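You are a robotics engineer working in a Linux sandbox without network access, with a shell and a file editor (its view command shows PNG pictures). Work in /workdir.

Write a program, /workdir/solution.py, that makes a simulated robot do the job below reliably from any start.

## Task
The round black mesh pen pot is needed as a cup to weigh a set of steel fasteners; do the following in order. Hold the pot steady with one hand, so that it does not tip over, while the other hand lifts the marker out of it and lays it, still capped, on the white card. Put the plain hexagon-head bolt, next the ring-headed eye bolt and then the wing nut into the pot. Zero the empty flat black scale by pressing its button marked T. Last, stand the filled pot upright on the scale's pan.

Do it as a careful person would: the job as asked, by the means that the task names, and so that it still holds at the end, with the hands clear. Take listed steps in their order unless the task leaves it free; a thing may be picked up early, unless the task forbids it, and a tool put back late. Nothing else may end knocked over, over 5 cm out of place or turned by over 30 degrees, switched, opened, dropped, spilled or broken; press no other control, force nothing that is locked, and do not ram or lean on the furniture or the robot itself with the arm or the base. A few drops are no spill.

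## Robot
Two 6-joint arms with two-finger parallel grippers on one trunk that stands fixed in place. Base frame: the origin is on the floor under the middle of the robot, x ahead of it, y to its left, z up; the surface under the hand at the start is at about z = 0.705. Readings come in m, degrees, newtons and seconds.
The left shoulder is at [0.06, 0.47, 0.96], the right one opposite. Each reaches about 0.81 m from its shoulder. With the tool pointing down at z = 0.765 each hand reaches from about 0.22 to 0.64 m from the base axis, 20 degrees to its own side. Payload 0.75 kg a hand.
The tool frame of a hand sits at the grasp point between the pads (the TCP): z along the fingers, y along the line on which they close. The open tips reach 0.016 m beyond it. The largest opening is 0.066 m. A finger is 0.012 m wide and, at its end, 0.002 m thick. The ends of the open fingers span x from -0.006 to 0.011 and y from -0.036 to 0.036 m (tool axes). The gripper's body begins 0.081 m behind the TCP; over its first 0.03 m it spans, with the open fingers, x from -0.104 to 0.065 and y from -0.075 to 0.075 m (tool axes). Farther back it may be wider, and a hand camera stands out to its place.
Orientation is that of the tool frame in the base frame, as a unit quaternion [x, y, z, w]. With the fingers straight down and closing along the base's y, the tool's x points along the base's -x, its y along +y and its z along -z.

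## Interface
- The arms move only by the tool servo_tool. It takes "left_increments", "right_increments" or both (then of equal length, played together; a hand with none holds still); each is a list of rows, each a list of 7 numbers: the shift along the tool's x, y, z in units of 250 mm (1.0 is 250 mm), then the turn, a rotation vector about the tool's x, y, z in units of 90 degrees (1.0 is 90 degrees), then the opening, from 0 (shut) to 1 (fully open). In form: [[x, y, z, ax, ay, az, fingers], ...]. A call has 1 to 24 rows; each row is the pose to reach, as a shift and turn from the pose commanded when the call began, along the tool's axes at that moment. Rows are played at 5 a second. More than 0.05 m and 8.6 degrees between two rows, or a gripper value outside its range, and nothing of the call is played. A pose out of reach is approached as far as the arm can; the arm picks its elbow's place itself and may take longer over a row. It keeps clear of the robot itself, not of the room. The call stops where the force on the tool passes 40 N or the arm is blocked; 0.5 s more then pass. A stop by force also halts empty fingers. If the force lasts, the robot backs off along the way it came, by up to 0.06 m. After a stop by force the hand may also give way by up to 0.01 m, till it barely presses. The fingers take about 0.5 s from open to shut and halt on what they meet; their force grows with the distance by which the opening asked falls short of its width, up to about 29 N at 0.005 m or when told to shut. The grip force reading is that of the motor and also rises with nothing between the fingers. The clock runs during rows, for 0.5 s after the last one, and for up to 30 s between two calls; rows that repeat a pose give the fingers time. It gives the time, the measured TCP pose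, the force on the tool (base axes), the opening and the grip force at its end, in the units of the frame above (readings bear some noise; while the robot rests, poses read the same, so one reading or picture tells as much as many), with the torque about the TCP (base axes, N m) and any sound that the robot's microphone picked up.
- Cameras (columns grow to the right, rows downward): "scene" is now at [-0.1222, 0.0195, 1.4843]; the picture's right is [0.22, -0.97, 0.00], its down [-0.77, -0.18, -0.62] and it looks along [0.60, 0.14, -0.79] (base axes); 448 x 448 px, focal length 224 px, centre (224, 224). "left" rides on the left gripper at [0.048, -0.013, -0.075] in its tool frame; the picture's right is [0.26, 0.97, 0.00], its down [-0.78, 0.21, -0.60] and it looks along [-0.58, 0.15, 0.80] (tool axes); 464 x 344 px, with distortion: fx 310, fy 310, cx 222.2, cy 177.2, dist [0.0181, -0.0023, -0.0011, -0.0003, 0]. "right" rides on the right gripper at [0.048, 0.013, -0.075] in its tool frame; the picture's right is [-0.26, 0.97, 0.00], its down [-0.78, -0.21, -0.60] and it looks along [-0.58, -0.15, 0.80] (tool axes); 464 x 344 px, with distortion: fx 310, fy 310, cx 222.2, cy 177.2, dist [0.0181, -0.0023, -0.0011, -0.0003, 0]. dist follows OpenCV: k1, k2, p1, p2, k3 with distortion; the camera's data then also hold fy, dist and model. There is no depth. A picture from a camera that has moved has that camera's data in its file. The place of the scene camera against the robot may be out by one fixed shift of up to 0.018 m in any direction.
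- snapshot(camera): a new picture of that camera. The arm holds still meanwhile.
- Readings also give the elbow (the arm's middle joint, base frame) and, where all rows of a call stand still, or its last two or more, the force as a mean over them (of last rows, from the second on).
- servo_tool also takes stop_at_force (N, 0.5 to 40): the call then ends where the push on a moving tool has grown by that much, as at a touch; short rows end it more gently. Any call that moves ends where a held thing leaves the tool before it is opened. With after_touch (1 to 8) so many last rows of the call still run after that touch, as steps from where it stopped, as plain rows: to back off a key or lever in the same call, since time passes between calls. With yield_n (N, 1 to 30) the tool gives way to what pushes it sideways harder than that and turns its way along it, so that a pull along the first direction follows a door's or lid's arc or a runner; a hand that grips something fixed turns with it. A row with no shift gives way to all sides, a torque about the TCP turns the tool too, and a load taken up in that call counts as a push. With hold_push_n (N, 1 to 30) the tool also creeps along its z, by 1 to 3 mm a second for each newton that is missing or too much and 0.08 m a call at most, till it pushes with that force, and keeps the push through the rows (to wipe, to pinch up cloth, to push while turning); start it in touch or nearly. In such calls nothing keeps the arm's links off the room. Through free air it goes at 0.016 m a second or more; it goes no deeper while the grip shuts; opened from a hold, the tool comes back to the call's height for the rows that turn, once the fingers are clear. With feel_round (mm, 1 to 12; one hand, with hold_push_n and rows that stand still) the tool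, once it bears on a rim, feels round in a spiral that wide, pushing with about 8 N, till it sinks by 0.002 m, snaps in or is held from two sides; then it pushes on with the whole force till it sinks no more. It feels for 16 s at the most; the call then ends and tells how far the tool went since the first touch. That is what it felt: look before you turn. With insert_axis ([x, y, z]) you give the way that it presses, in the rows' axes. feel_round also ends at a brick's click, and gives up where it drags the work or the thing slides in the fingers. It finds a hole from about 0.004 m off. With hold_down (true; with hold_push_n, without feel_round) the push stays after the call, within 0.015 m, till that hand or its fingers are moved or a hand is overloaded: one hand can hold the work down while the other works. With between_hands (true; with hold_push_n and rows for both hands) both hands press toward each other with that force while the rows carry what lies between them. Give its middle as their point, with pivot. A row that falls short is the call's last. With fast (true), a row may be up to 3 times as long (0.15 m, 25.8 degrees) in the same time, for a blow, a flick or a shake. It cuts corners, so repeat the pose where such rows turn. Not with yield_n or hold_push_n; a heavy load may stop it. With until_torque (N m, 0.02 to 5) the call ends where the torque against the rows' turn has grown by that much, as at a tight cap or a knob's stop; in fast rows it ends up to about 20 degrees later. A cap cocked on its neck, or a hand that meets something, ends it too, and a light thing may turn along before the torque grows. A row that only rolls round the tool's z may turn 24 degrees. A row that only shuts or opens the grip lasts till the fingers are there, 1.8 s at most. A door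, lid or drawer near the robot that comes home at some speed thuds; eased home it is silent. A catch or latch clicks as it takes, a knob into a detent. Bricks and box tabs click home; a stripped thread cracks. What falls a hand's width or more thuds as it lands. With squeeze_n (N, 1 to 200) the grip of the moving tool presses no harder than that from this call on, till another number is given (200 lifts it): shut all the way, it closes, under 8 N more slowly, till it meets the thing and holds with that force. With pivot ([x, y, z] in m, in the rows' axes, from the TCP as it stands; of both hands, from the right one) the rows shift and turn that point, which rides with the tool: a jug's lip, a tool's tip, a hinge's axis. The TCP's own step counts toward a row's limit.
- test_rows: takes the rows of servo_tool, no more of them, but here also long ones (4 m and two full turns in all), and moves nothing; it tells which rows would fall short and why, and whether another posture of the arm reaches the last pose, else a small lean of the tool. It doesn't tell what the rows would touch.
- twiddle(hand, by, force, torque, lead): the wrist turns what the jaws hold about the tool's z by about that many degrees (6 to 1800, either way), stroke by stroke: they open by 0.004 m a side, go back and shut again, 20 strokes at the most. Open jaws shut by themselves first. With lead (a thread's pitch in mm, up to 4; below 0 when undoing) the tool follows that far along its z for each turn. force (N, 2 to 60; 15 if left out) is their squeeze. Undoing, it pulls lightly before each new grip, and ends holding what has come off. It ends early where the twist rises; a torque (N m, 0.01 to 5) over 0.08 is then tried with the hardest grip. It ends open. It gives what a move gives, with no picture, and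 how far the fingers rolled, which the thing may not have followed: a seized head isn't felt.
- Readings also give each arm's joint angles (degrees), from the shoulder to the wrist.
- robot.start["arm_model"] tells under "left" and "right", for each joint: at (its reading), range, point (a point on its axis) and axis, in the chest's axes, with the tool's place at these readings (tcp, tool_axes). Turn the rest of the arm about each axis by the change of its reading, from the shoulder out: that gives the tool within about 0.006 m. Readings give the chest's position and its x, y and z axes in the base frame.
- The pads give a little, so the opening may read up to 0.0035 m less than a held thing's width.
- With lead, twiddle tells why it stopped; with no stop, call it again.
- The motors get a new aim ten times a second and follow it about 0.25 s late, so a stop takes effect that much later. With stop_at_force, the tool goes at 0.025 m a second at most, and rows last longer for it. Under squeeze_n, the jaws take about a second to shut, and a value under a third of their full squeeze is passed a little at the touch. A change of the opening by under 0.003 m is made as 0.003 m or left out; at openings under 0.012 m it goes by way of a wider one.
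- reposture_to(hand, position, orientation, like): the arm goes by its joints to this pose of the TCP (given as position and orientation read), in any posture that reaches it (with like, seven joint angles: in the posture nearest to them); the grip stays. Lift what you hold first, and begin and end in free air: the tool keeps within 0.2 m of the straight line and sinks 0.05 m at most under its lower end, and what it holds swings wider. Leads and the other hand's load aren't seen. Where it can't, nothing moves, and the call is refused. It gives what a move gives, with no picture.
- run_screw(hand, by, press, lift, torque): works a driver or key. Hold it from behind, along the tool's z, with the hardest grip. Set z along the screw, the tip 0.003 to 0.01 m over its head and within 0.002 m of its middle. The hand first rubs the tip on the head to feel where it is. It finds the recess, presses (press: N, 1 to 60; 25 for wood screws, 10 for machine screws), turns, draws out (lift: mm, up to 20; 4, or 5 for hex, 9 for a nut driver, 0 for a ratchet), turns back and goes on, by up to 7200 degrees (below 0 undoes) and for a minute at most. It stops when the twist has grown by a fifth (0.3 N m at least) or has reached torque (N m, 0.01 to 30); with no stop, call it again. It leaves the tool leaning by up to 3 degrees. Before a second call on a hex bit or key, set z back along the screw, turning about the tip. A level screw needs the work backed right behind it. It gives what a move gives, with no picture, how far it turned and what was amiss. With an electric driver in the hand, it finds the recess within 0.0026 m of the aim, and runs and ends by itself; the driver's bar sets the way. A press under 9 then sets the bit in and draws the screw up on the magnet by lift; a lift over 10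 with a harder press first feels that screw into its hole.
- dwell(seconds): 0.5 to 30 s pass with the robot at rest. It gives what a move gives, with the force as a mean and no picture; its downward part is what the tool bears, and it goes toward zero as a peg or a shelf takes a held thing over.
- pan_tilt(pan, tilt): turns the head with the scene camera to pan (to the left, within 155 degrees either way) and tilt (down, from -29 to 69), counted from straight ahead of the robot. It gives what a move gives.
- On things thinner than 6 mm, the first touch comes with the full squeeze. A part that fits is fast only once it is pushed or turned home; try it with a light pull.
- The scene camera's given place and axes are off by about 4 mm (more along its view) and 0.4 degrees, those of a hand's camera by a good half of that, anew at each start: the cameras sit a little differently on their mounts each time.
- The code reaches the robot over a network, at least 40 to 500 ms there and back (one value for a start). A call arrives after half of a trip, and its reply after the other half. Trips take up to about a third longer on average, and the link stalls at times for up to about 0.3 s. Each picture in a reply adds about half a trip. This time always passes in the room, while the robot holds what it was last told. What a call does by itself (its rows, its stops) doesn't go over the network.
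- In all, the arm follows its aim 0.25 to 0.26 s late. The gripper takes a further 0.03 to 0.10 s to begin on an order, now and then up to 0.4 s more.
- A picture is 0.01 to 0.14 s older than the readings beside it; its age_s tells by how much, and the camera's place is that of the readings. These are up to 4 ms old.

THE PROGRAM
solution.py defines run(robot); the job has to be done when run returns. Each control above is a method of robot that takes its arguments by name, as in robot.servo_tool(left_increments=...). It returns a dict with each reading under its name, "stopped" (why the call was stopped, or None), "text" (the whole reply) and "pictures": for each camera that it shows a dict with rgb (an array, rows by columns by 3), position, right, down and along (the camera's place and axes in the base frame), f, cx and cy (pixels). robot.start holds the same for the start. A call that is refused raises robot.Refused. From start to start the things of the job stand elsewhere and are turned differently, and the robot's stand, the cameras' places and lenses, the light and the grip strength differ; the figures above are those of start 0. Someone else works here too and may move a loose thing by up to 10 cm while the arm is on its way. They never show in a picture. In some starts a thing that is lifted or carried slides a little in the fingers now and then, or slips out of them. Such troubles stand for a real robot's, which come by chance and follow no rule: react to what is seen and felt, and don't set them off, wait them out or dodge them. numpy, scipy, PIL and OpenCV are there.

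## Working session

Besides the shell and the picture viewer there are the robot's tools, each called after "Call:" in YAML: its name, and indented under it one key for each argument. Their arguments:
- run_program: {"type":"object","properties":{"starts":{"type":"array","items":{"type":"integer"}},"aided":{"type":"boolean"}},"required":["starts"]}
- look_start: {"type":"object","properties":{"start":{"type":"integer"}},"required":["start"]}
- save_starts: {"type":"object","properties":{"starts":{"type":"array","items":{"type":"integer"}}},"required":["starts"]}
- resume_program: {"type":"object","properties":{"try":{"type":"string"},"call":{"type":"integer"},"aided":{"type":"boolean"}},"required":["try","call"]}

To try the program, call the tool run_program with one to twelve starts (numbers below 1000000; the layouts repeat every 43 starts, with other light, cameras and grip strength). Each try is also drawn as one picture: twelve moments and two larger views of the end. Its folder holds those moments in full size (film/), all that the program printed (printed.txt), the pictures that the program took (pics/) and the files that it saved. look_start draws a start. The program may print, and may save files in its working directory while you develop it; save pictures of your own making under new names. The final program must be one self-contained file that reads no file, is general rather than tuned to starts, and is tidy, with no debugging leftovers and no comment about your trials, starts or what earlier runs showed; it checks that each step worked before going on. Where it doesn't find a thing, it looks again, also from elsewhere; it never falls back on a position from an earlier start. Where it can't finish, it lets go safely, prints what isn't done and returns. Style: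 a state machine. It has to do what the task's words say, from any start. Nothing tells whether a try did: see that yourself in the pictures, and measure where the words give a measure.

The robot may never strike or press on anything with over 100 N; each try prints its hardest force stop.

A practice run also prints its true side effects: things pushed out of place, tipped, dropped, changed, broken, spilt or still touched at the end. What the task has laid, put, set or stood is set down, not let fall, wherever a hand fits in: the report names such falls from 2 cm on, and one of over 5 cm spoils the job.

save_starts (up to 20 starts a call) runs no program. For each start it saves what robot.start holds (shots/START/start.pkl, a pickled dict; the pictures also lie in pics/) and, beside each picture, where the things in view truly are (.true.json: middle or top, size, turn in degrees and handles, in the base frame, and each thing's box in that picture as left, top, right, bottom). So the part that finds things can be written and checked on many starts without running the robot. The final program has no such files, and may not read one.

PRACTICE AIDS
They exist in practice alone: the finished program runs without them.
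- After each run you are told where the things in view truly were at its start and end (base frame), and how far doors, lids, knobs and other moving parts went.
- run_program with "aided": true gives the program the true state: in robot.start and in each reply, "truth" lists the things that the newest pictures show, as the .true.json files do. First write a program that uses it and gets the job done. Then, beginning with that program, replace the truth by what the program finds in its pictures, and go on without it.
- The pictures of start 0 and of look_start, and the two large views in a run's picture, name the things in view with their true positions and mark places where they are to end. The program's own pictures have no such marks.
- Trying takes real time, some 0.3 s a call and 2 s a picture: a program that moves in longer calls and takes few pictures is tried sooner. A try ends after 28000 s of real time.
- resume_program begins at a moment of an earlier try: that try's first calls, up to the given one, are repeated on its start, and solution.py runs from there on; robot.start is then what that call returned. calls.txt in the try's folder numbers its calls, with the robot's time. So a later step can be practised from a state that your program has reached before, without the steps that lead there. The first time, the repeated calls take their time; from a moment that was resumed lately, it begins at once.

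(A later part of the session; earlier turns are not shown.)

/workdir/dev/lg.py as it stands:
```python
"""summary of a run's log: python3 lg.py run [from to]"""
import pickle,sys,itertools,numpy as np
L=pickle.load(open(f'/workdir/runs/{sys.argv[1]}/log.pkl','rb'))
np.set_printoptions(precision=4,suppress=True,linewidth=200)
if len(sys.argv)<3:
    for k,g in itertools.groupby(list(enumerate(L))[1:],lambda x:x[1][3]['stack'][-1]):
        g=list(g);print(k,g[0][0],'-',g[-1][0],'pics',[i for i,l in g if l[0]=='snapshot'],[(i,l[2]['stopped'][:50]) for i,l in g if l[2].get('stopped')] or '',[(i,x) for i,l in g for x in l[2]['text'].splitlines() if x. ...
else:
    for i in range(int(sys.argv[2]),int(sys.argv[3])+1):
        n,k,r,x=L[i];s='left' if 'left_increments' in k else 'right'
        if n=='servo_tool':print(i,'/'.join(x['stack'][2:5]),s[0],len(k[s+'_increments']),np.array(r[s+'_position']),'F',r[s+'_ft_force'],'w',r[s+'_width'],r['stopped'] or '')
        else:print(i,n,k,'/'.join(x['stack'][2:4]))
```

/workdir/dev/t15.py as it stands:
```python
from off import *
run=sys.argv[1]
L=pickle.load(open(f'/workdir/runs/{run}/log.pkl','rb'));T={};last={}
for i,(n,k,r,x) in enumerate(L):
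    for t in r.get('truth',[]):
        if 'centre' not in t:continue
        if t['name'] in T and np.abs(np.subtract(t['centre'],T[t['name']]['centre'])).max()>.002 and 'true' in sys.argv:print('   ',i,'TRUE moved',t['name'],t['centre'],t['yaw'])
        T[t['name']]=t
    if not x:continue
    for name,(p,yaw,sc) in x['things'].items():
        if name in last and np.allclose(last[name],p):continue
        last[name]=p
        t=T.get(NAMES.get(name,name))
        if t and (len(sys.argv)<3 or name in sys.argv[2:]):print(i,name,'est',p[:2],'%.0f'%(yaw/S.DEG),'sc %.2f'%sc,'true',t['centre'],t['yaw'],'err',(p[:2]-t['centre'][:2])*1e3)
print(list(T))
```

Call:
run_program:
  starts: [45,52,70,48,49,54,55,58]
  aided: true

```text
start 45: the program ran to its end; ended at 558 s after 233 calls; force stops 0; side effects: none; picture: runs/012_start45/film.png
truly, at the start (base frame, m): pen pot middle [0.5, -0.1, 0.754], turned -90.0 degrees; marker middle [0.489, -0.1, 0.768], turned -180.0 degrees; test card middle [0.276, -0.151, 0.706], turned 128.0 degrees; eye bolt middle [0.536, -0.202, 0.709], turned -21.0 degrees; parts scale tare button middle [0.384, 0.075, 0.724], slid to -0.0 (shut 0.0, open 0.002); parts scale pan top [0.488, 0.13, 0.723], turned -90.0 degrees; scanner power key middle [0.548, -0.361, 0.775], slid to -0.0 (shut 0.0, open 0.002); marker cap middle [0.469, -0.1, 0.816], turned -180.0 degrees; scanner scan key middle [0.588, -0.361, 0.775], slid to -0.0 (shut 0.0, open 0.002); parts scale middle [0.47, 0.13, 0.714], turned -90.0 degrees; red scanner panel middle [0.67, -0.401, 0.755], turned -90.0 degrees; battery latch middle [0.755, -0.356, 0.811], turned to 0.0 degrees (shut 0.0, open 90.0); battery pack middle [0.775, -0.356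, 0.789], turned -90.0 degrees
truly, at the end (base frame, m): pen pot middle [0.483, 0.121, 0.772], turned -93.0 degrees; marker middle [0.275, -0.153, 0.716], turned 15.0 degrees; test card middle [0.277, -0.154, 0.706], turned 128.0 degrees; bolt middle [0.489, 0.126, 0.735], turned -42.0 degrees; eye bolt middle [0.482, 0.12, 0.753], turned -4.0 degrees; wing nut middle [0.495, 0.144, 0.738], turned 125.0 degrees; parts scale tare button middle [0.384, 0.075, 0.724], slid to -0.0 (shut 0.0, open 0.002); parts scale pan top [0.488, 0.13, 0.723], turned -90.0 degrees
truly, parts that move: parts scale tare button slides from 0 (shut) to 2 (open) mm: -0 at the start, -0 to 2 on the way, -0 at the end; scanner power key slides from 0 (shut) to 2 (open) mm: -0 at the start, -0 to -0 on the way, -0 at the end; scanner scan key slides from 0 (shut) to 2 (open) mm: -0 at the start, -0 to -0 on the way, -0 at the end; battery latch turns from 0 (shut) to 90 (open) degrees: 0 at the start, 0 to 0 on the way, 0 at the end; laptop space key slides from 0 (shut) to 2 (open) mm: -0 at the start, -0 to -0 on the way, -0 at the end; laptop lid turns from 0 (shut) to 110 (open) degrees: 110.2 at the start, 110.2 to 110.2 on the way, 110.2 at the end; laptop enter key slides from 0 (shut) to 2 (open) mm: -0 at the start, -0 to -0 on the way, -0 at the end; laptop power key slides from 0 (shut) to 2 (open) mm: -0 at the start, -0 to -0 on the way, -0 at the end
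LAY_MARKER: the card is not seen in its place
INSERT_FASTENER: the pot is not seen in its place
The job is done.
calls 234 pics 58 cpu 61 moves 0

start 52: the program ran to its end; ended at 329 s after 132 calls; force stops 0; side effects: none; picture: runs/012_start52/film.png
truly, at the start (base frame, m): pen pot middle [0.45, -0.05, 0.754], turned -90.0 degrees; test card middle [0.273, 0.011, 0.706], turned 85.0 degrees; eye bolt middle [0.399, -0.202, 0.709], turned -25.0 degrees; parts scale tare button middle [0.334, 0.125, 0.724], slid to -0.0 (shut 0.0, open 0.002); parts scale pan top [0.438, 0.18, 0.723], turned -90.0 degrees; marker cap middle [0.419, -0.05, 0.816], turned -180.0 degrees; parts scale middle [0.42, 0.18, 0.714], turned -90.0 degrees; scanner power key middle [0.498, -0.311, 0.775], slid to -0.0 (shut 0.0, open 0.002); scanner scan key middle [0.538, -0.311, 0.775], slid to -0.0 (shut 0.0, open 0.002)
truly, at the end (base frame, m): pen pot middle [0.45, -0.051, 0.754], turned -86.0 degrees; marker middle [0.269, 0.024, 0.716], turned -3.0 degrees; test card middle [0.274, 0.009, 0.706], turned 85.0 degrees; bolt middle [0.295, -0.119, 0.714], turned 72.0 degrees; eye bolt middle [0.399, -0.202, 0.709], turned -25.0 degrees; parts scale tare button middle [0.334, 0.125, 0.724], slid to -0.0 (shut 0.0, open 0.002); parts scale pan top [0.438, 0.18, 0.723], turned -90.0 degrees; scanner power key middle [0.498, -0.311, 0.775], slid to -0.0 (shut 0.0, open 0.002); lens shutter middle [0.607, -0.476, 0.742], slid to 0.0 (shut 0.0, open 0.034); parts scale middle [0.42, 0.18, 0.714], turned -90.0 degrees
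truly, parts that move: parts scale tare button slides from 0 (shut) to 2 (open) mm: -0 at the start, -0 to -0 on the way, -0 at the end; scanner power key slides from 0 (shut) to 2 (open) mm: -0 at the start, -0 to -0 on the way, -0 at the end; scanner scan key slides from 0 (shut) to 2 (open) mm: -0 at the start, -0 to -0 on the way, -0 at the end; battery latch turns from 0 (shut) to 90 (open) degrees: 0 at the start, 0 to 0 on the way, 0 at the end; laptop space key slides from 0 (shut) to 2 (open) mm: -0 at the start, -0 to -0 on the way, -0 at the end; laptop lid turns from 0 (shut) to 110 (open) degrees: 110.2 at the start, 110.2 to 110.2 on the way, 110.2 at the end; laptop enter key slides from 0 (shut) to 2 (open) mm: -0 at the start, -0 to -0 on the way, -0 at the end; lens shutter slides from 0 (shut) to 34 (open) mm: 0 at the start, 0 to 0 on the way, 0 at the end
TAKE_MARKER: the left arm has no clear way
FIND_MARKER: the left arm has no clear way
FIND_MARKER: the left arm has no clear way
PICK_MARKER: the marker is not where it was
PICK_MARKER: the marker is not where it was
Not done: the marker is not on the card; the bolt is not in the pot; the eye bolt is not in the pot; the wing nut is not in the pot; the scale is not zeroed; the pot is not on the scale
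calls 133 pics 35 cpu 47 moves 0

start 70: the program ran to its end; ended at 619 s after 257 calls; force stops 0; side effects: none; picture: runs/012_start70/film.png
truly, at the start (base frame, m): pen pot middle [0.5, 0.1, 0.754], turned -90.0 degrees; test card middle [0.375, 0.12, 0.706], turned -63.0 degrees; eye bolt middle [0.544, -0.013, 0.709], turned 40.0 degrees; parts scale tare button middle [0.384, 0.275, 0.724], slid to -0.0 (shut 0.0, open 0.002); parts scale pan top [0.488, 0.33, 0.723], turned -90.0 degrees; scanner power key middle [0.548, -0.161, 0.775], slid to -0.0 (shut 0.0, open 0.002); scanner scan key middle [0.588, -0.161, 0.775], slid to -0.0 (shut 0.0, open 0.002); parts scale middle [0.47, 0.33, 0.714], turned -90.0 degrees; red scanner panel middle [0.67, -0.201, 0.755], turned -90.0 degrees
truly, at the end (base frame, m): pen pot middle [0.486, 0.328, 0.772], turned -90.0 degrees; marker middle [0.373, 0.126, 0.716], turned 13.0 degrees; test card middle [0.371, 0.118, 0.706], turned -63.0 degrees; bolt middle [0.486, 0.325, 0.732], turned -66.0 degrees; eye bolt middle [0.487, 0.329, 0.754], turned -178.0 degrees; wing nut middle [0.475, 0.308, 0.739], turned 139.0 degrees; parts scale tare button middle [0.384, 0.275, 0.724], slid to -0.0 (shut 0.0, open 0.002); parts scale pan top [0.488, 0.33, 0.723], turned -90.0 degrees; parts scale middle [0.47, 0.33, 0.714], turned -90.0 degrees
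truly, parts that move: parts scale tare button slides from 0 (shut) to 2 (open) mm: -0 at the start, -0 to 0.9 on the way, -0 at the end; scanner power key slides from 0 (shut) to 2 (open) mm: -0 at the start, -0 to -0 on the way, -0 at the end; scanner scan key slides from 0 (shut) to 2 (open) mm: -0 at the start, -0 to -0 on the way, -0 at the end; battery latch turns from 0 (shut) to 90 (open) degrees: 0 at the start, 0 to 0 on the way, 0 at the end; laptop enter key slides from 0 (shut) to 2 (open) mm: -0 at the start, -0 to -0 on the way, -0 at the end; laptop space key slides from 0 (shut) to 2 (open) mm: -0 at the start, -0 to -0 on the way, -0 at the end; laptop lid turns from 0 (shut) to 110 (open) degrees: 110.2 at the start, 110.2 to 110.2 on the way, 110.2 at the end; laptop power key slides from 0 (shut) to 2 (open) mm: -0 at the start, -0 to -0 on the way, -0 at the end
The job is done.
calls 258 pics 46 cpu 75 moves 1

start 48: the program ran to its end; ended at 534 s after 253 calls; force stops 0; side effects: none; picture: runs/012_start48/film.png
truly, at the start (base frame, m): pen pot middle [0.45, -0.05, 0.754], turned -90.0 degrees; marker middle [0.439, -0.05, 0.768], turned -180.0 degrees; test card middle [0.258, 0.015, 0.706], turned -90.0 degrees; bolt middle [0.272, -0.291, 0.714], turned -174.0 degrees; eye bolt middle [0.428, -0.15, 0.709], turned 19.0 degrees; wing nut middle [0.619, -0.105, 0.715], turned -55.0 degrees; parts scale tare button middle [0.334, 0.125, 0.724], slid to -0.0 (shut 0.0, open 0.002); parts scale pan top [0.438, 0.18, 0.723], turned -90.0 degrees; marker cap middle [0.419, -0.05, 0.816], turned -180.0 degrees; parts scale middle [0.42, 0.18, 0.714], turned -90.0 degrees; scanner power key middle [0.498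, -0.311, 0.775], slid to -0.0 (shut 0.0, open 0.002); scanner scan key middle [0.538, -0.311, 0.775], slid to -0.0 (shut 0.0, open 0.002)
truly, at the end (base frame, m): pen pot middle [0.441, 0.179, 0.772], turned -88.0 degrees; marker middle [0.257, 0.02, 0.716], turned 15.0 degrees; test card middle [0.26, 0.015, 0.706], turned -90.0 degrees; bolt middle [0.44, 0.178, 0.735], turned -30.0 degrees; eye bolt middle [0.44, 0.179, 0.753], turned 33.0 degrees; wing nut middle [0.44, 0.194, 0.735], turned -117.0 degrees; parts scale tare button middle [0.334, 0.125, 0.724], slid to -0.0 (shut 0.0, open 0.002); parts scale pan top [0.438, 0.18, 0.723], turned -90.0 degrees; lens shutter middle [0.607, -0.476, 0.742], slid to 0.0 (shut 0.0, open 0.034); parts scale middle [0.42, 0.18, 0.714], turned -90.0 degrees; red scanner panel middle [0.62, -0.351, 0.755], turned -90.0 degrees
truly, parts that move: parts scale tare button slides from 0 (shut) to 2 (open) mm: -0 at the start, -0 to 1.5 on the way, -0 at the end; scanner power key slides from 0 (shut) to 2 (open) mm: -0 at the start, -0 to -0 on the way, -0 at the end; scanner scan key slides from 0 (shut) to 2 (open) mm: -0 at the start, -0 to -0 on the way, -0 at the end; laptop space key slides from 0 (shut) to 2 (open) mm: -0 at the start, -0 to -0 on the way, -0 at the end; battery latch turns from 0 (shut) to 90 (open) degrees: 0 at the start, 0 to 0 on the way, 0 at the end; laptop power key slides from 0 (shut) to 2 (open) mm: -0 at the start, -0 to -0 on the way, -0 at the end; laptop lid turns from 0 (shut) to 110 (open) degrees: 110.2 at the start, 110.2 to 110.2 on the way, 110.2 at the end; laptop enter key slides from 0 (shut) to 2 (open) mm: -0 at the start, -0 to -0 on the way, -0 at the end
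TAKE_MARKER: the left arm has no clear way
FIND_MARKER: the left arm has no clear way
FIND_MARKER: the left arm has no clear way
The job is done.
calls 254 pics 46 cpu 62 moves 0

start 49: the program ran to its end; ended at 549 s after 228 calls; force stops 0; side effects: none; picture: runs/012_start49/film.png
truly, at the start (base frame, m): pen pot middle [0.45, -0.05, 0.754], turned -90.0 degrees; marker middle [0.439, -0.05, 0.768], turned -180.0 degrees; test card middle [0.244, -0.031, 0.706], turned 149.0 degrees; bolt middle [0.279, -0.151, 0.714], turned -51.0 degrees; eye bolt middle [0.525, -0.173, 0.709], turned -122.0 degrees; wing nut middle [0.517, 0.02, 0.715], turned 148.0 degrees; parts scale tare button middle [0.334, 0.125, 0.724], slid to -0.0 (shut 0.0, open 0.002); parts scale pan top [0.438, 0.18, 0.723], turned -90.0 degrees; marker cap middle [0.419, -0.05, 0.816], turned -180.0 degrees; scanner scan key middle [0.538, -0.311, 0.775], slid to -0.0 (shut 0.0, open 0.002); parts scale middle [0.42, 0.18, 0.714], turned -90.0 degrees; battery latch middle [0.705, -0.306, 0.811], turned to 0.0 degrees (shut 0.0, open 90.0)
truly, at the end (base frame, m): pen pot middle [0.442, 0.178, 0.772], turned -88.0 degrees; marker middle [0.234, -0.025, 0.716], turned 58.0 degrees; test card middle [0.24, -0.037, 0.706], turned 148.0 degrees; bolt middle [0.436, 0.18, 0.736], turned -16.0 degrees; eye bolt middle [0.445, 0.178, 0.772], turned -16.0 degrees; wing nut middle [0.431, 0.168, 0.737], turned -13.0 degrees; parts scale tare button middle [0.334, 0.125, 0.724], slid to -0.0 (shut 0.0, open 0.002); parts scale pan top [0.438, 0.18, 0.723], turned -90.0 degrees; lens shutter middle [0.607, -0.476, 0.742], slid to 0.0 (shut 0.0, open 0.034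); parts scale middle [0.42, 0.18, 0.714], turned -90.0 degrees
truly, parts that move: parts scale tare button slides from 0 (shut) to 2 (open) mm: -0 at the start, -0 to 2 on the way, -0 at the end; scanner scan key slides from 0 (shut) to 2 (open) mm: -0 at the start, -0 to -0 on the way, -0 at the end; battery latch turns from 0 (shut) to 90 (open) degrees: 0 at the start, 0 to 0 on the way, 0 at the end; laptop space key slides from 0 (shut) to 2 (open) mm: -0 at the start, -0 to -0 on the way, -0 at the end; laptop enter key slides from 0 (shut) to 2 (open) mm: -0 at the start, -0 to -0 on the way, -0 at the end; laptop lid turns from 0 (shut) to 110 (open) degrees: 110.2 at the start, 110.2 to 110.2 on the way, 110.2 at the end; laptop escape key slides from 0 (shut) to 2 (open) mm: -0 at the start, -0 to -0 on the way, -0 at the end; laptop power key slides from 0 (shut) to 2 (open) mm: -0 at the start, -0 to -0 on the way, -0 at the end
INSERT_FASTENER: the pot is not seen in its place
The job is done.
calls 229 pics 47 cpu 55 moves 0

start 54: the program ran to its end; ended at 365 s after 143 calls; force stops 2, the hardest at 40 N; side effects: none; picture: runs/012_start54/film.png
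truly, at the start (base frame, m): pen pot middle [0.495, 0.071, 0.754], turned -45.0 degrees; marker middle [0.487, 0.063, 0.768], turned -135.0 degrees; test card middle [0.38, -0.03, 0.706], turned 45.0 degrees; bolt middle [0.577, -0.198, 0.714], turned 66.0 degrees; eye bolt middle [0.542, -0.012, 0.709], turned 15.0 degrees; wing nut middle [0.602, 0.253, 0.715], turned 39.0 degrees; parts scale pan top [0.324, 0.225, 0.723], turned -45.0 degrees; marker cap middle [0.473, 0.049, 0.816], turned -135.0 degrees; parts scale middle [0.311, 0.212, 0.714], turned -45.0 degrees
truly, at the end (base frame, m): pen pot middle [0.496, 0.066, 0.754], turned -35.0 degrees; marker middle [0.308, 0.018, 0.714], turned 148.0 degrees; test card middle [0.383, -0.028, 0.706], turned 45.0 degrees; eye bolt middle [0.542, -0.012, 0.709], turned 15.0 degrees; wing nut middle [0.602, 0.253, 0.715], turned 39.0 degrees; parts scale tare button middle [0.289, 0.113, 0.724], slid to -0.0 (shut 0.0, open 0.002); parts scale pan top [0.324, 0.225, 0.723], turned -45.0 degrees; laptop space key middle [0.355, 0.561, 0.738], slid to -0.0 (shut 0.0, open 0.002); laptop middle [0.385, 0.553, 0.725], turned -42.0 degrees; laptop enter key middle [0.482, 0.497, 0.738], slid to -0.0 (shut 0.0, open 0.002); laptop lid middle [0.533, 0.671, 0.872], turned to 110.2 degrees (shut 0.0, open 110.0); parts scale middle [0.311, 0.212, 0.714], turned -45.0 degrees
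truly, parts that move: laptop space key slides from 0 (shut) to 2 (open) mm: -0 at the start, -0 to -0 on the way, -0 at the end; laptop enter key slides from 0 (shut) to 2 (open) mm: -0 at the start, -0 to -0 on the way, -0 at the end; laptop lid turns from 0 (shut) to 110 (open) degrees: 110.2 at the start, 110.2 to 110.2 on the way, 110.2 at the end; parts scale tare button slides from 0 (shut) to 2 (open) mm: -0 at the start, -0 to -0 on the way, -0 at the end; scanner power key slides from 0 (shut) to 2 (open) mm: -0 at the start, -0 to -0 on the way, -0 at the end; scanner scan key slides from 0 (shut) to 2 (open) mm: -0 at the start, -0 to -0 on the way, -0 at the end; battery latch turns from 0 (shut) to 90 (open) degrees: 0 at the start, 0 to 0 on the way, 0 at the end; laptop power key slides from 0 (shut) to 2 (open) mm: -0 at the start, -0 to -0 on the way, -0 at the end
SURVEY: the left arm stopped: stopped in row 8 (left hand): the force on the tool passed its limit at 40 N (the readings are from after the stop); the commanded pose is now the measured one
SURVEY: the left arm stopped: stopped in row 3 (left hand): the force on the tool passed its limit at 40 N (the readings are from after the stop); the commanded pose is now the measured one
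PICK_MARKER: the marker is not where it was
PICK_MARKER: the marker is not where it was
PICK_MARKER: the marker is not where it was
Not done: the marker is not on the card; the bolt is not in the pot; the eye bolt is not in the pot; the wing nut is not in the pot; the scale is not zeroed; the pot is not on the scale
calls 144 pics 36 cpu 48 moves 0

start 55: the program ran to its end; ended at 570 s after 243 calls; force stops 0; side effects: none; picture: runs/012_start55/film.png
truly, at the start (base frame, m): pen pot middle [0.45, -0.15, 0.754], turned -90.0 degrees; marker middle [0.439, -0.15, 0.768], turned -180.0 degrees; test card middle [0.245, 0.005, 0.706], turned 76.0 degrees; eye bolt middle [0.437, -0.262, 0.709], turned 30.0 degrees; wing nut middle [0.604, -0.107, 0.715], turned -21.0 degrees; parts scale tare button middle [0.334, 0.025, 0.724], slid to -0.0 (shut 0.0, open 0.002); parts scale pan top [0.438, 0.08, 0.723], turned -90.0 degrees; marker cap middle [0.419, -0.15, 0.816], turned -180.0 degrees; parts scale middle [0.42, 0.08, 0.714], turned -90.0 degrees; scanner power key middle [0.498, -0.411, 0.775], slid to -0.0 (shut 0.0, open 0.002); scanner scan key middle [0.538, -0.411, 0.775], slid to -0.0 (shut 0.0, open 0.002); battery latch middle [0.705, -0.406, 0.811], turned to 0.0 degrees (shut 0.0, open 90.0)
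truly, at the end (base frame, m): pen pot middle [0.437, 0.084, 0.772], turned -87.0 degrees; marker middle [0.251, -0.003, 0.716], turned -10.0 degrees; test card middle [0.25, 0.0, 0.706], turned 76.0 degrees; bolt middle [0.45, 0.085, 0.735], turned 87.0 degrees; eye bolt middle [0.448, 0.083, 0.764], turned -14.0 degrees; wing nut middle [0.415, 0.091, 0.735], turned 71.0 degrees; parts scale tare button middle [0.334, 0.025, 0.724], slid to -0.0 (shut 0.0, open 0.002); parts scale pan top [0.438, 0.08, 0.723], turned -90.0 degrees; red scanner panel middle [0.62, -0.451, 0.755], turned -90.0 degrees
truly, parts that move: parts scale tare button slides from 0 (shut) to 2 (open) mm: -0 at the start, -0 to 2 on the way, -0 at the end; scanner power key slides from 0 (shut) to 2 (open) mm: -0 at the start, -0 to -0 on the way, -0 at the end; scanner scan key slides from 0 (shut) to 2 (open) mm: -0 at the start, -0 to -0 on the way, -0 at the end; battery latch turns from 0 (shut) to 90 (open) degrees: 0 at the start, 0 to 0 on the way, 0 at the end; laptop space key slides from 0 (shut) to 2 (open) mm: -0 at the start, -0 to -0 on the way, -0 at the end; laptop enter key slides from 0 (shut) to 2 (open) mm: -0 at the start, -0 to -0 on the way, -0 at the end; laptop power key slides from 0 (shut) to 2 (open) mm: -0 at the start, -0 to -0 on the way, -0 at the end
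PICK_FASTENER: the right arm stopped: stopped in row 9 (right hand): the held thing left the tool; the commanded pose is now the measured one
The job is done.
calls 244 pics 54 cpu 88 moves 0

start 58: the program ran to its end; ended at 706 s after 294 calls; force stops 1, the hardest at 40 N; side effects: none; picture: runs/012_start58/film.png
truly, at the start (base frame, m): pen pot middle [0.5, 0.05, 0.754], turned -90.0 degrees; marker middle [0.489, 0.05, 0.768], turned -180.0 degrees; test card middle [0.291, 0.049, 0.706], turned -14.0 degrees; eye bolt middle [0.568, -0.062, 0.709], turned -129.0 degrees; wing nut middle [0.578, 0.129, 0.715], turned -8.0 degrees; parts scale tare button middle [0.384, 0.225, 0.724], slid to -0.0 (shut 0.0, open 0.002); parts scale pan top [0.488, 0.28, 0.723], turned -90.0 degrees; marker cap middle [0.469, 0.05, 0.816], turned -180.0 degrees; scanner power key middle [0.548, -0.211, 0.775], slid to -0.0 (shut 0.0, open 0.002); parts scale middle [0.47, 0.28, 0.714], turned -90.0 degrees; scanner scan key middle [0.588, -0.211, 0.775], slid to -0.0 (shut 0.0, open 0.002)
truly, at the end (base frame, m): pen pot middle [0.493, 0.279, 0.772], turned -75.0 degrees; marker middle [0.286, 0.053, 0.716], turned 61.0 degrees; test card middle [0.291, 0.048, 0.706], turned -15.0 degrees; bolt middle [0.494, 0.289, 0.732], turned -9.0 degrees; eye bolt middle [0.494, 0.278, 0.754], turned 62.0 degrees; wing nut middle [0.498, 0.255, 0.739], turned -157.0 degrees; parts scale tare button middle [0.384, 0.225, 0.724], slid to -0.0 (shut 0.0, open 0.002); parts scale pan top [0.488, 0.28, 0.723], turned -90.0 degrees; parts scale middle [0.47, 0.28, 0.714], turned -90.0 degrees
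truly, parts that move: parts scale tare button slides from 0 (shut) to 2 (open) mm: -0 at the start, -0 to 2 on the way, -0 at the end; scanner power key slides from 0 (shut) to 2 (open) mm: -0 at the start, -0 to -0 on the way, -0 at the end; scanner scan key slides from 0 (shut) to 2 (open) mm: -0 at the start, -0 to -0 on the way, -0 at the end; laptop space key slides from 0 (shut) to 2 (open) mm: -0 at the start, -0 to -0 on the way, -0 at the end; laptop lid turns from 0 (shut) to 110 (open) degrees: 110.2 at the start, 110.2 to 110.2 on the way, 110.2 at the end; battery latch turns from 0 (shut) to 90 (open) degrees: 0 at the start, 0 to 0 on the way, 0 at the end; laptop enter key slides from 0 (shut) to 2 (open) mm: -0 at the start, -0 to -0 on the way, -0 at the end; laptop power key slides from 0 (shut) to 2 (open) mm: -0 at the start, -0 to -0 on the way, -0 at the end
TAKE_MARKER: the right arm has no clear way
FIND_MARKER: the right arm has no clear way
FIND_MARKER: the right arm has no clear way
FIND_MARKER: the left arm stopped: stopped in row 2 (left hand): the force on the tool passed its limit at 40 N (the readings are from after the stop); the commanded pose is now the measured one
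The job is done.
calls 295 pics 65 cpu 64 moves 0
```

```bash
cd /workdir/dev && python3 lg.py 012_start54 | cut -c1-260; python3 lg.py 012_start54 1 12 | cut -c1-150
```

```text
survey 1 - 49 pics [4, 6, 9, 15, 17, 19, 22, 24, 27, 29, 31, 34, 37, 40, 43, 45, 47, 49] [(10, 'stopped in row 8 (left hand): the force on the too'), (11, 'stopped in row 3 (left hand): the force on the too')] 
hold_pot 50 - 66 pics [56]  
take_marker 67 - 85 pics [69, 73, 78]  
lay_marker 86 - 99 pics [89]  
check_marker 100 - 102 pics [102]  
pick_marker 103 - 106 pics [106]  
carefully 107 - 108 pics []  
find_marker 109 - 112 pics [110, 112]  
check_marker 113 - 114 pics [114]  
pick_marker 115 - 117 pics [117]  
carefully 118 - 122 pics []  
find_marker 123 - 128 pics [125, 128]  
check_marker 129 - 130 pics [130]  
pick_marker 131 - 133 pics [133]  
carefully 134 - 134 pics []  
find_marker 135 - 140 pics [137, 140]  
check_marker 141 - 142 pics [142]  
leave 143 - 143 pics []  
1 route/park/survey l 10 [0.3011 0.4393 1.051 ] F [12.4, -2.9, 7.1] w 0.0659 
2 route/park/survey r 13 [ 0.2985 -0.4394  1.049 ] F [10.2, 2.9, 5.8] w 0.0659 
3 pan_tilt {'pan': 0, 'tilt': 50} 
4 snapshot {'camera': 'scene'} 
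5 route/go/survey_with l 9 [0.2762 0.3005 0.9842] F [2.3, 2.4, 7.1] w 0.0659 
6 snapshot {'camera': 'left'} survey
7 route/go/survey_with l 24 [0.4586 0.1209 0.9796] F [-17.5, 17.7, -7.1] w 0.0659 
8 route/go/survey_with l 12 [ 0.4546 -0.0164  0.9839] F [-15.7, 30.7, -7.3] w 0.0659 
9 snapshot {'camera': 'left'} survey
10 route/go/survey_with l 24 [ 0.448  -0.0242  0.964 ] F [1.9, -5.4, 3.0] w 0.0659 stopped in row 8 (left hand): the force on the tool passed its limi
11 route/park/survey l 24 [ 0.455  -0.0066  0.9662] F [-17.0, 27.6, -5.9] w 0.0659 stopped in row 3 (left hand): the force on the tool passed its limi
12 route/park/survey l 24 [0.3037 0.4385 1.0489] F [10.4, -1.7, 7.0] w 0.0659 
```

View /workdir/runs/012_start54/film.png

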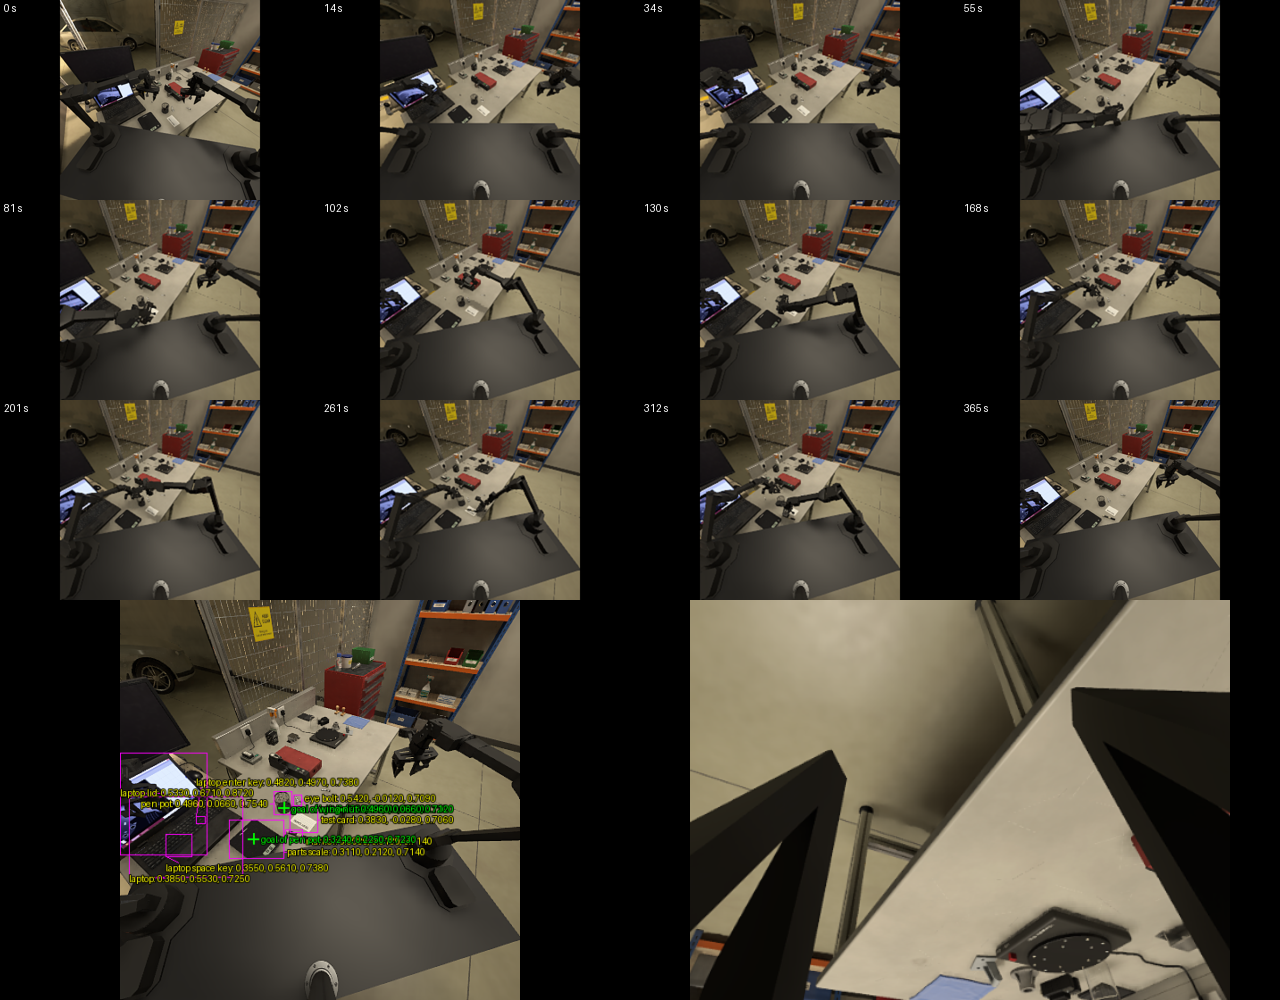

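```bash
cd /workdir/dev && python3 t15.py 012_start54 marker card true | grep -v "cap\|battery" | head -50; python3 lg.py 012_start54 82 108 | cut -c1-150; python3 pics.py 012_start54 3 1 89 102 106 110 112 117
```

```text
50 card est [ 0.38  -0.032] 44 sc 1.00 true [0.38, -0.03, 0.706] 45.0 err [ 0.264 -2.184]
    65 TRUE moved marker [0.492, 0.065, 0.767] -123.0
    85 TRUE moved marker [0.471, 0.037, 0.887] -122.0
    86 TRUE moved marker [0.384, -0.012, 1.028] -156.0
    87 TRUE moved marker [0.381, -0.023, 0.8] 149.0
    88 TRUE moved marker [0.377, -0.027, 0.76] 136.0
    90 TRUE moved marker [0.376, -0.029, 0.723] 129.0
    91 TRUE moved marker [0.379, -0.027, 0.725] 137.0
    93 TRUE moved marker [0.38, -0.027, 0.721] 143.0
    94 TRUE moved marker [0.379, -0.028, 0.718] 135.0
    95 TRUE moved test card [0.382, -0.028, 0.706] 45.0
    96 TRUE moved test card [0.383, -0.026, 0.706] 45.0
    98 TRUE moved marker [0.383, -0.025, 0.718] 137.0
    98 TRUE moved test card [0.384, -0.026, 0.706] 45.0
    99 TRUE moved marker [0.302, 0.022, 0.714] -32.0
    99 TRUE moved test card [0.383, -0.028, 0.706] 45.0
    100 TRUE moved marker [0.308, 0.018, 0.714] 148.0
103 card est [ 0.383 -0.031] 45 sc 1.00 true [0.383, -0.028, 0.706] 45.0 err [-0.371 -3.477]
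103 marker est [0.307 0.011] -123 sc 0.43 true [0.308, 0.018, 0.714] 148.0 err [-1.101 -6.72 ]
113 marker est [0.306 0.013] -123 sc 0.44 true [0.308, 0.018, 0.714] 148.0 err [-1.674 -5.06 ]
115 card est [ 0.383 -0.031] 45 sc 1.00 true [0.383, -0.028, 0.706] 45.0 err [ 0.135 -2.927]
115 marker est [0.307 0.013] -123 sc 0.44 true [0.308, 0.018, 0.714] 148.0 err [-1.151 -5.051]
    119 TRUE moved pen pot [0.496, 0.066, 0.754] -35.0
129 marker est [0.307 0.012] -123 sc 0.45 true [0.308, 0.018, 0.714] 148.0 err [-1.025 -5.804]
131 card est [ 0.383 -0.032] 45 sc 1.00 true [0.383, -0.028, 0.706] 45.0 err [ 0.339 -3.512]
131 marker est [0.344 0.069] -123 sc 0.35 true [0.308, 0.018, 0.714] 148.0 err [35.756 51.252]
141 marker est [0.306 0.013] -123 sc 0.44 true [0.308, 0.018, 0.714] 148.0 err [-1.574 -5.447]
143 card est [ 0.383 -0.031] 45 sc 1.00 true [0.383, -0.028, 0.706] 45.0 err [ 0.48  -3.484]
143 marker est [0.344 0.069] -123 sc 0.34 true [0.308, 0.018, 0.714] 148.0 err [36.339 51.352]
82 take_marker r 3 [0.4661 0.0346 0.8098] F [2.1, 2.3, -6.2] w 0.0422 
83 grip/take_marker r 4 [0.4658 0.0353 0.8112] F [3.4, 6.4, -0.4] w 0.0178 
84 grip/take_marker r 4 [0.4658 0.0354 0.8117] F [-0.1, -0.1, -0.2] w 0.017 
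85 take_marker r 15 [0.442  0.0079 0.9269] F [7.9, 12.1, -9.2] w 0.017 
86 route/go/approach r 24 [ 0.3671 -0.0699  1.0191] F [9.9, 8.5, -2.5] w 0.017 
87 route/go/approach r 10 [ 0.3598 -0.0798  0.8095] F [-1.5, -2.7, 5.1] w 0.017 
88 approach/lay_marker r 5 [ 0.3566 -0.0844  0.7704] F [-2.1, -4.0, 7.0] w 0.017 
89 snapshot {'camera': 'right'} lay_marker
90 lower/set_down/lay_marker r 6 [ 0.3557 -0.0862  0.7334] F [-6.3, -6.3, 7.6] w 0.017 
91 lower/set_down/lay_marker r 4 [ 0.3582 -0.0842  0.7349] F [-0.7, -1.3, -2.4] w 0.017 
92 lower/set_down/lay_marker r 4 [ 0.3593 -0.0839  0.7329] F [-0.7, 0.1, 4.7] w 0.017 
93 lower/set_down/lay_marker r 3 [ 0.3593 -0.0847  0.7299] F [0.5, 2.9, 5.6] w 0.017 
94 lower/set_down/lay_marker r 3 [ 0.3575 -0.0862  0.7274] F [-7.2, -4.4, 10.2] w 0.017 
95 lower/set_down/lay_marker r 3 [ 0.3593 -0.0842  0.7273] F [-8.6, -7.1, 11.9] w 0.017 
96 lower/set_down/lay_marker r 3 [ 0.3603 -0.0826  0.7267] F [-3.2, -3.0, 13.1] w 0.017 
97 set_down/lay_marker r 3 [ 0.3605 -0.0822  0.7271] F [-3.4, -1.1, 4.4] w 0.017 
98 release/set_down/lay_marker r 4 [ 0.3594 -0.081   0.7286] F [-2.9, -1.5, 2.2] w 0.0244 
99 rise/set_down/lay_marker r 8 [ 0.3618 -0.0855  0.7961] F [9.1, 9.0, -11.1] w 0.0248 
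100 route/go/look_at r 24 [ 0.3707 -0.0309  0.8508] F [-3.8, -8.9, -2.0] w 0.0659 
101 route/go/look_at r 2 [ 0.3713 -0.0303  0.8517] F [-1.0, -5.7, -0.9] w 0.0659 
102 snapshot {'camera': 'right'} check_marker
103 route/go/approach r 24 [0.3064 0.0171 0.8088] F [-7.3, -15.2, 2.9] w 0.0381 
104 approach/pick/pick_marker r 6 [0.3066 0.0185 0.7604] F [0.2, -0.8, 5.4] w 0.0381 
105 approach/pick/pick_marker r 3 [0.3059 0.0175 0.7573] F [0.0, -0.2, 2.7] w 0.0381 
106 snapshot {'camera': 'right'} pick_marker
107 recover/carefully l 4 [0.5348 0.07   0.8069] F [0.3, -1.3, -0.9] w 0.007 
108 rise/recover/carefully r 6 [0.3044 0.013  0.7907] F [1.9, 5.9, -7.8] w 0.0381 
```

View /workdir/dev/s.png

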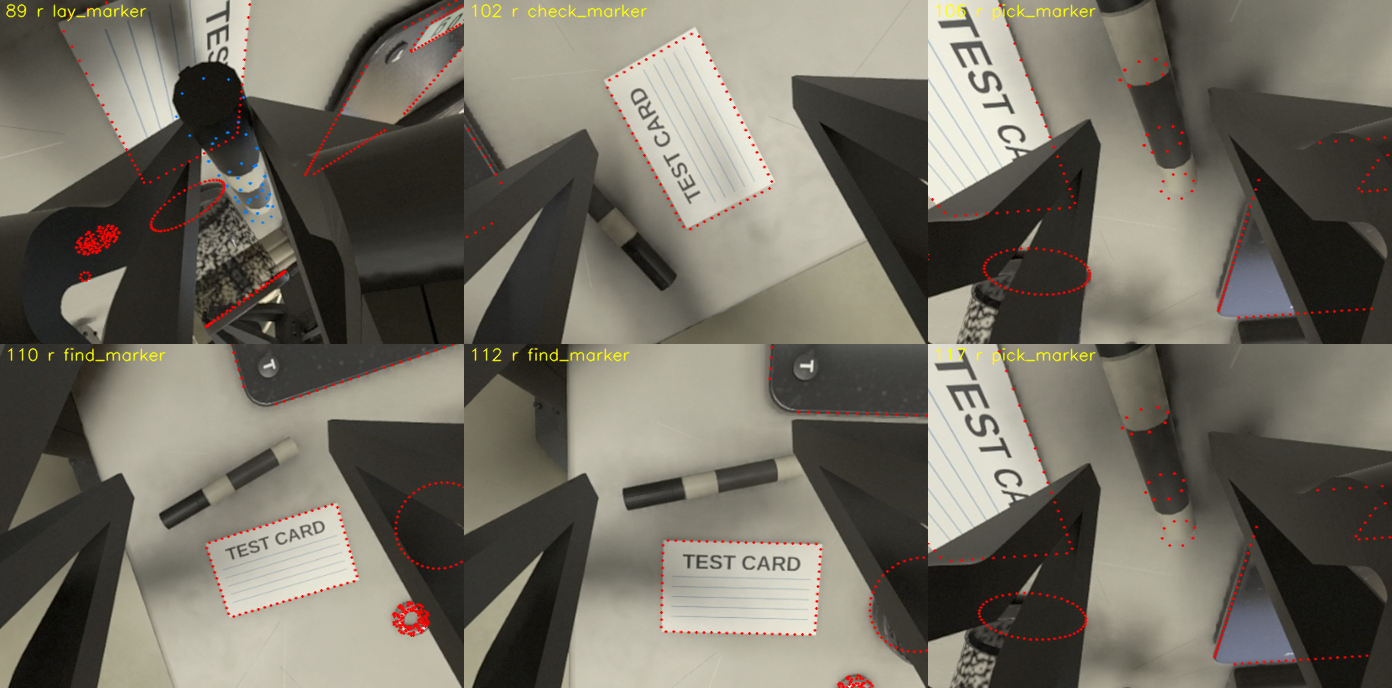

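```bash
cd /workdir/dev && python3 lg.py 012_start52 | cut -c1-200; python3 t15.py 012_start52 marker card true | grep -v "cap\|battery" | tail -22; python3 lg.py 012_start48 | cut -c1-200 | head -14;  python3 lg.py 012_start58 | cut -c1-200 | head -24
```

```text
survey 1 - 40 pics [4, 6, 9, 11, 14, 16, 19, 22, 25, 28, 30, 33, 35, 38, 40]  
hold_pot 41 - 50 pics [44]  
carefully 51 - 55 pics []  
find_marker 56 - 59 pics [57, 59]  
hold_pot 60 - 70 pics [63]  
take_marker 71 - 83 pics [72, 74, 77]  
lay_marker 84 - 97 pics [87]  
check_marker 98 - 99 pics [99]  
find_marker 100 - 103 pics [101, 103]  
check_marker 104 - 105 pics [105]  
pick_marker 106 - 109 pics [109]  
carefully 110 - 114 pics []  
find_marker 115 - 119 pics [117, 119]  
check_marker 120 - 121 pics [121]  
pick_marker 122 - 124 pics [124]  
carefully 125 - 125 pics []  
find_marker 126 - 129 pics [127, 129]  
check_marker 130 - 131 pics [131]  
leave 132 - 132 pics []  
    69 TRUE moved pen pot [0.449, -0.052, 0.755] -86.0
    72 TRUE moved marker [0.447, -0.052, 0.766] -178.0
    83 TRUE moved marker [0.411, -0.052, 0.88] -180.0
    84 TRUE moved marker [0.282, -0.019, 0.851] 12.0
    85 TRUE moved marker [0.273, 0.005, 0.802] -6.0
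    86 TRUE moved marker [0.272, 0.007, 0.759] -6.0
    88 TRUE moved marker [0.271, 0.004, 0.725] -6.0
    89 TRUE moved marker [0.272, 0.005, 0.722] -6.0
    90 TRUE moved marker [0.275, 0.005, 0.72] -6.0
    96 TRUE moved marker [0.278, 0.025, 0.723] -5.0
    96 TRUE moved test card [0.274, 0.01, 0.714] 85.0
    97 TRUE moved marker [0.269, 0.024, 0.716] -3.0
    97 TRUE moved test card [0.274, 0.009, 0.706] 85.0
104 marker est [0.268 0.028] 87 sc 0.42 true [0.269, 0.024, 0.716] -3.0 err [-0.741  4.182]
106 card est [0.273 0.011] 86 sc 1.00 true [0.274, 0.009, 0.706] 85.0 err [-0.975  2.312]
106 marker est [0.271 0.057] -93 sc 0.41 true [0.269, 0.024, 0.716] -3.0 err [ 1.689 32.665]
120 marker est [0.268 0.028] 87 sc 0.42 true [0.269, 0.024, 0.716] -3.0 err [-0.705  4.399]
122 card est [0.273 0.011] 86 sc 1.00 true [0.274, 0.009, 0.706] 85.0 err [-0.917  2.412]
122 marker est [0.269 0.055] -92 sc 0.42 true [0.269, 0.024, 0.716] -3.0 err [ 0.376 30.903]
130 marker est [0.268 0.028] 88 sc 0.42 true [0.269, 0.024, 0.716] -3.0 err [-0.706  4.245]
132 card est [0.273 0.011] 86 sc 1.00 true [0.274, 0.009, 0.706] 85.0 err [-1.164  2.323]
132 marker est [0.27  0.057] -92 sc 0.41 true [0.269, 0.024, 0.716] -3.0 err [ 1.172 32.762]
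survey 1 - 41 pics [4, 6, 9, 12, 14, 17, 20, 23, 27, 30, 32, 35, 37, 39, 41]  
hold_pot 42 - 55 pics [45]  
carefully 56 - 60 pics []  
find_marker 61 - 64 pics [62, 64]  
hold_pot 65 - 76 pics [69]  
take_marker 77 - 88 pics [78, 80, 83]  
lay_marker 89 - 102 pics [92]  
check_marker 103 - 104 pics [104]  
let_go_of_pot 105 - 109 pics []  
find_fastener 110 - 114 pics [112, 114]  
pick_fastener 115 - 127 pics [118]  
insert_fastener 128 - 139 pics [131, 137]  
check_fastener 140 - 141 pics [141]  
find_fastener 142 - 143 pics [143]  
survey 1 - 41 pics [4, 6, 8, 11, 14, 17, 19, 22, 25, 28, 31, 34, 37, 39, 41]  
hold_pot 42 - 52 pics [46]  
carefully 53 - 58 pics []  
find_marker 59 - 66 pics [61, 63, 64, 66] [(59, 'stopped in row 2 (left hand): the force on the too')] 
hold_pot 67 - 79 pics [71, 72]  
take_marker 80 - 92 pics [81, 83, 86]  
lay_marker 93 - 106 pics [96]  
check_marker 107 - 108 pics [108]  
let_go_of_pot 109 - 113 pics []  
find_fastener 114 - 147 pics [115, 116, 118, 121, 123, 125, 127, 129, 131, 133, 136, 139, 142, 145, 147]  
pick_fastener 148 - 159 pics [150]  
insert_fastener 160 - 175 pics [165, 173]  
check_fastener 176 - 179 pics [179]  
find_fastener 180 - 182 pics [182]  
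pick_fastener 183 - 194 pics [186]  
insert_fastener 195 - 207 pics [199, 200, 204]  
check_fastener 208 - 211 pics [211]  
find_fastener 212 - 213 pics [213]  
pick_fastener 214 - 228 pics [216]  
insert_fastener 229 - 241 pics [232, 238]  
check_fastener 242 - 243 pics [243]  
zero_scale 244 - 254 pics [245, 248]  [(253, 'heard: click')]
weigh_pot 255 - 290 pics [256, 257, 259, 266, 281]  
check_pot 291 - 292 pics [292]  
```

```bash
cd /workdir/dev && python3 lg.py 012_start52 86 99 | cut -c1-150; python3 lg.py 012_start58 50 62 | cut -c1-150; python3 lg.py 012_start58 255 290 | cut -c1-150; python3 pics.py 012_start52 3 1 87 99 101 103 105 109
```

```text
86 approach/lay_marker l 5 [0.2758 0.0616 0.7723] F [-5.9, 9.4, 5.5] w 0.0194 
87 snapshot {'camera': 'left'} lay_marker
88 lower/set_down/lay_marker l 6 [0.2742 0.0587 0.7378] F [-6.7, 9.0, 7.0] w 0.0194 
89 lower/set_down/lay_marker l 3 [0.2755 0.0594 0.7354] F [-7.8, 9.3, 5.8] w 0.0194 
90 lower/set_down/lay_marker l 3 [0.2781 0.0591 0.7333] F [-4.9, 6.5, 5.6] w 0.0194 
91 lower/set_down/lay_marker l 3 [0.2771 0.0589 0.731 ] F [-0.8, 2.3, 5.2] w 0.0194 
92 lower/set_down/lay_marker l 3 [0.2758 0.06   0.7284] F [-7.4, 9.5, 7.7] w 0.0194 
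93 lower/set_down/lay_marker l 3 [0.2761 0.0594 0.728 ] F [-4.4, 6.3, 11.9] w 0.0194 
94 lower/set_down/lay_marker l 3 [0.2769 0.0584 0.7279] F [-1.1, 3.0, 14.3] w 0.0194 
95 set_down/lay_marker l 2 [0.2769 0.0588 0.7281] F [-1.6, 0.8, 2.4] w 0.0194 
96 release/set_down/lay_marker l 4 [0.275  0.0593 0.7285] F [-0.2, -0.7, 3.3] w 0.0274 
97 rise/set_down/lay_marker l 8 [0.2783 0.0608 0.8032] F [7.2, -9.2, -8.5] w 0.0274 
98 route/go/look_at l 21 [0.2691 0.0169 0.8451] F [0.9, -0.8, -7.8] w 0.0661 
99 snapshot {'camera': 'left'} check_marker
50 pinch/hold_pot l 9 [0.54   0.0409 0.8091] F [-9.0, 6.5, 5.4] w 0.028 
51 grip/pinch/hold_pot l 4 [0.5405 0.0404 0.8056] F [-28.8, 15.1, 4.4] w 0.0054 
52 grip/pinch/hold_pot l 4 [0.541  0.0403 0.8056] F [13.9, -6.9, 4.7] w 0.0052 
53 recover/carefully l 4 [0.5409 0.0402 0.8056] F [10.8, -5.8, 3.1] w 0.0052 
54 recover/carefully l 4 [0.5409 0.0402 0.8056] F [8.0, -4.9, 4.9] w 0.0052 
55 recover/carefully l 4 [0.5409 0.0402 0.8056] F [6.4, -3.7, 4.5] w 0.0052 
56 release/put_back/recover l 4 [0.5404 0.0414 0.8048] F [-2.9, 3.4, 2.7] w 0.0212 
57 rise/put_back/recover l 9 [0.5383 0.0425 0.87  ] F [0.2, 0.1, -8.1] w 0.0212 
58 rise/put_back/recover l 4 [0.5404 0.0397 0.8877] F [19.5, -10.5, -4.6] w 0.0212 
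59 route/go/look_at l 18 [0.5429 0.0389 0.9157] F [-1.3, 0.7, 4.9] w 0.061 stopped in row 2 (left hand): the force on the tool passed its limit at 40 
60 route/go/look_at l 19 [0.5118 0.0471 0.8765] F [-1.2, 1.9, 2.6] w 0.066 
61 snapshot {'camera': 'left'} locate/study_marker
62 route/go/look_at l 14 [0.4987 0.0854 0.845 ] F [25.7, -21.6, -2.9] w 0.066 
255 route/go/look_at l 23 [0.5054 0.041  0.881 ] F [-16.9, 15.1, 1.3] w 0.066 
256 snapshot {'camera': 'left'} locate/weigh_pot
257 snapshot {'camera': 'scene'} weigh_pot
258 route/go/look_at l 10 [0.4694 0.0184 0.8668] F [-15.6, 19.2, -0.7] w 0.066 
259 snapshot {'camera': 'left'} locate/weigh_pot
260 route/go/approach l 24 [0.4945 0.0533 0.8751] F [-22.7, 20.8, -2.9] w 0.028 
261 route/go/approach l 10 [0.4998 0.0674 0.878 ] F [2.1, -0.3, 3.1] w 0.028 
262 approach/pinch/carry_pot l 5 [0.5014 0.069  0.8431] F [-10.5, 10.3, 2.1] w 0.028 
263 approach/pinch/carry_pot l 3 [0.5009 0.0704 0.8417] F [17.1, -15.9, 1.8] w 0.028 
264 approach/pinch/carry_pot l 3 [0.4998 0.0715 0.8357] F [11.2, -12.0, -3.8] w 0.028 
265 approach/pinch/carry_pot l 3 [0.4996 0.0715 0.837 ] F [4.3, -4.7, -7.6] w 0.028 
266 snapshot {'camera': 'left'} pinch/carry_pot
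267 pinch/carry_pot/weigh_pot l 5 [0.5013 0.0709 0.8206] F [6.7, -8.2, 5.0] w 0.028 
268 pinch/carry_pot/weigh_pot l 3 [0.5018 0.0732 0.8173] F [18.4, -18.2, -0.9] w 0.028 
269 pinch/carry_pot/weigh_pot l 3 [0.5016 0.0731 0.8182] F [-9.4, 8.5, -5.9] w 0.028 
270 pinch/carry_pot/weigh_pot l 3 [0.5031 0.0721 0.8205] F [16.1, -15.1, -5.1] w 0.028 
271 pinch/carry_pot/weigh_pot l 10 [0.5018 0.073  0.7909] F [5.3, -4.3, 5.0] w 0.028 
272 pinch/carry_pot/weigh_pot l 4 [0.5016 0.0741 0.7862] F [17.5, -16.9, -1.3] w 0.028 
273 pinch/carry_pot/weigh_pot l 4 [0.5023 0.0739 0.7886] F [22.3, -19.1, -4.0] w 0.028 
274 pinch/carry_pot/weigh_pot l 3 [0.5024 0.0729 0.7917] F [1.6, -0.3, -5.5] w 0.028 
275 grip/pinch/carry_pot l 4 [0.5016 0.0716 0.7921] F [14.0, -13.2, 0.0] w 0.004 
276 grip/pinch/carry_pot l 4 [0.5017 0.0716 0.7924] F [12.4, -11.7, 0.0] w 0.004 
277 carry_pot/weigh_pot l 8 [0.4991 0.074  0.8266] F [-0.8, 1.7, -11.5] w 0.004 
278 carry_pot/weigh_pot l 4 [0.5008 0.0718 0.8366] F [-2.3, 0.8, -11.9] w 0.004 
279 carry_pot/weigh_pot l 23 [0.4842 0.3132 0.8507] F [18.5, -7.5, -6.3] w 0.0039 
280 carry_pot/weigh_pot l 5 [0.483  0.3173 0.8419] F [-6.3, 2.2, 0.4] w 0.004 
281 snapshot {'camera': 'left'} carry_pot/weigh_pot
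282 lower/set_down/carry_pot l 4 [0.4836 0.3164 0.8283] F [2.4, -2.3, 5.5] w 0.004 
283 lower/set_down/carry_pot l 3 [0.483  0.3176 0.8232] F [1.9, -0.4, 3.7] w 0.004 
284 lower/set_down/carry_pot l 3 [0.483  0.3175 0.8177] F [3.7, -0.5, 6.0] w 0.004 
285 lower/set_down/carry_pot l 3 [0.4825 0.3178 0.8119] F [4.5, -2.1, 4.7] w 0.004 
286 lower/set_down/carry_pot l 3 [0.4839 0.3173 0.8101] F [1.9, 0.0, 10.0] w 0.004 
287 lower/set_down/carry_pot l 3 [0.4846 0.3171 0.8099] F [-1.0, 0.1, 14.8] w 0.0036 
288 set_down/carry_pot/weigh_pot l 2 [0.484  0.3184 0.81  ] F [-7.6, 2.7, 3.2] w 0.0035 
289 release/set_down/carry_pot l 4 [0.4828 0.3174 0.8092] F [-7.8, 2.1, 2.6] w 0.0195 
290 rise/set_down/carry_pot l 9 [0.48   0.3196 0.8847] F [-2.1, 0.0, -10.0] w 0.0195 
```

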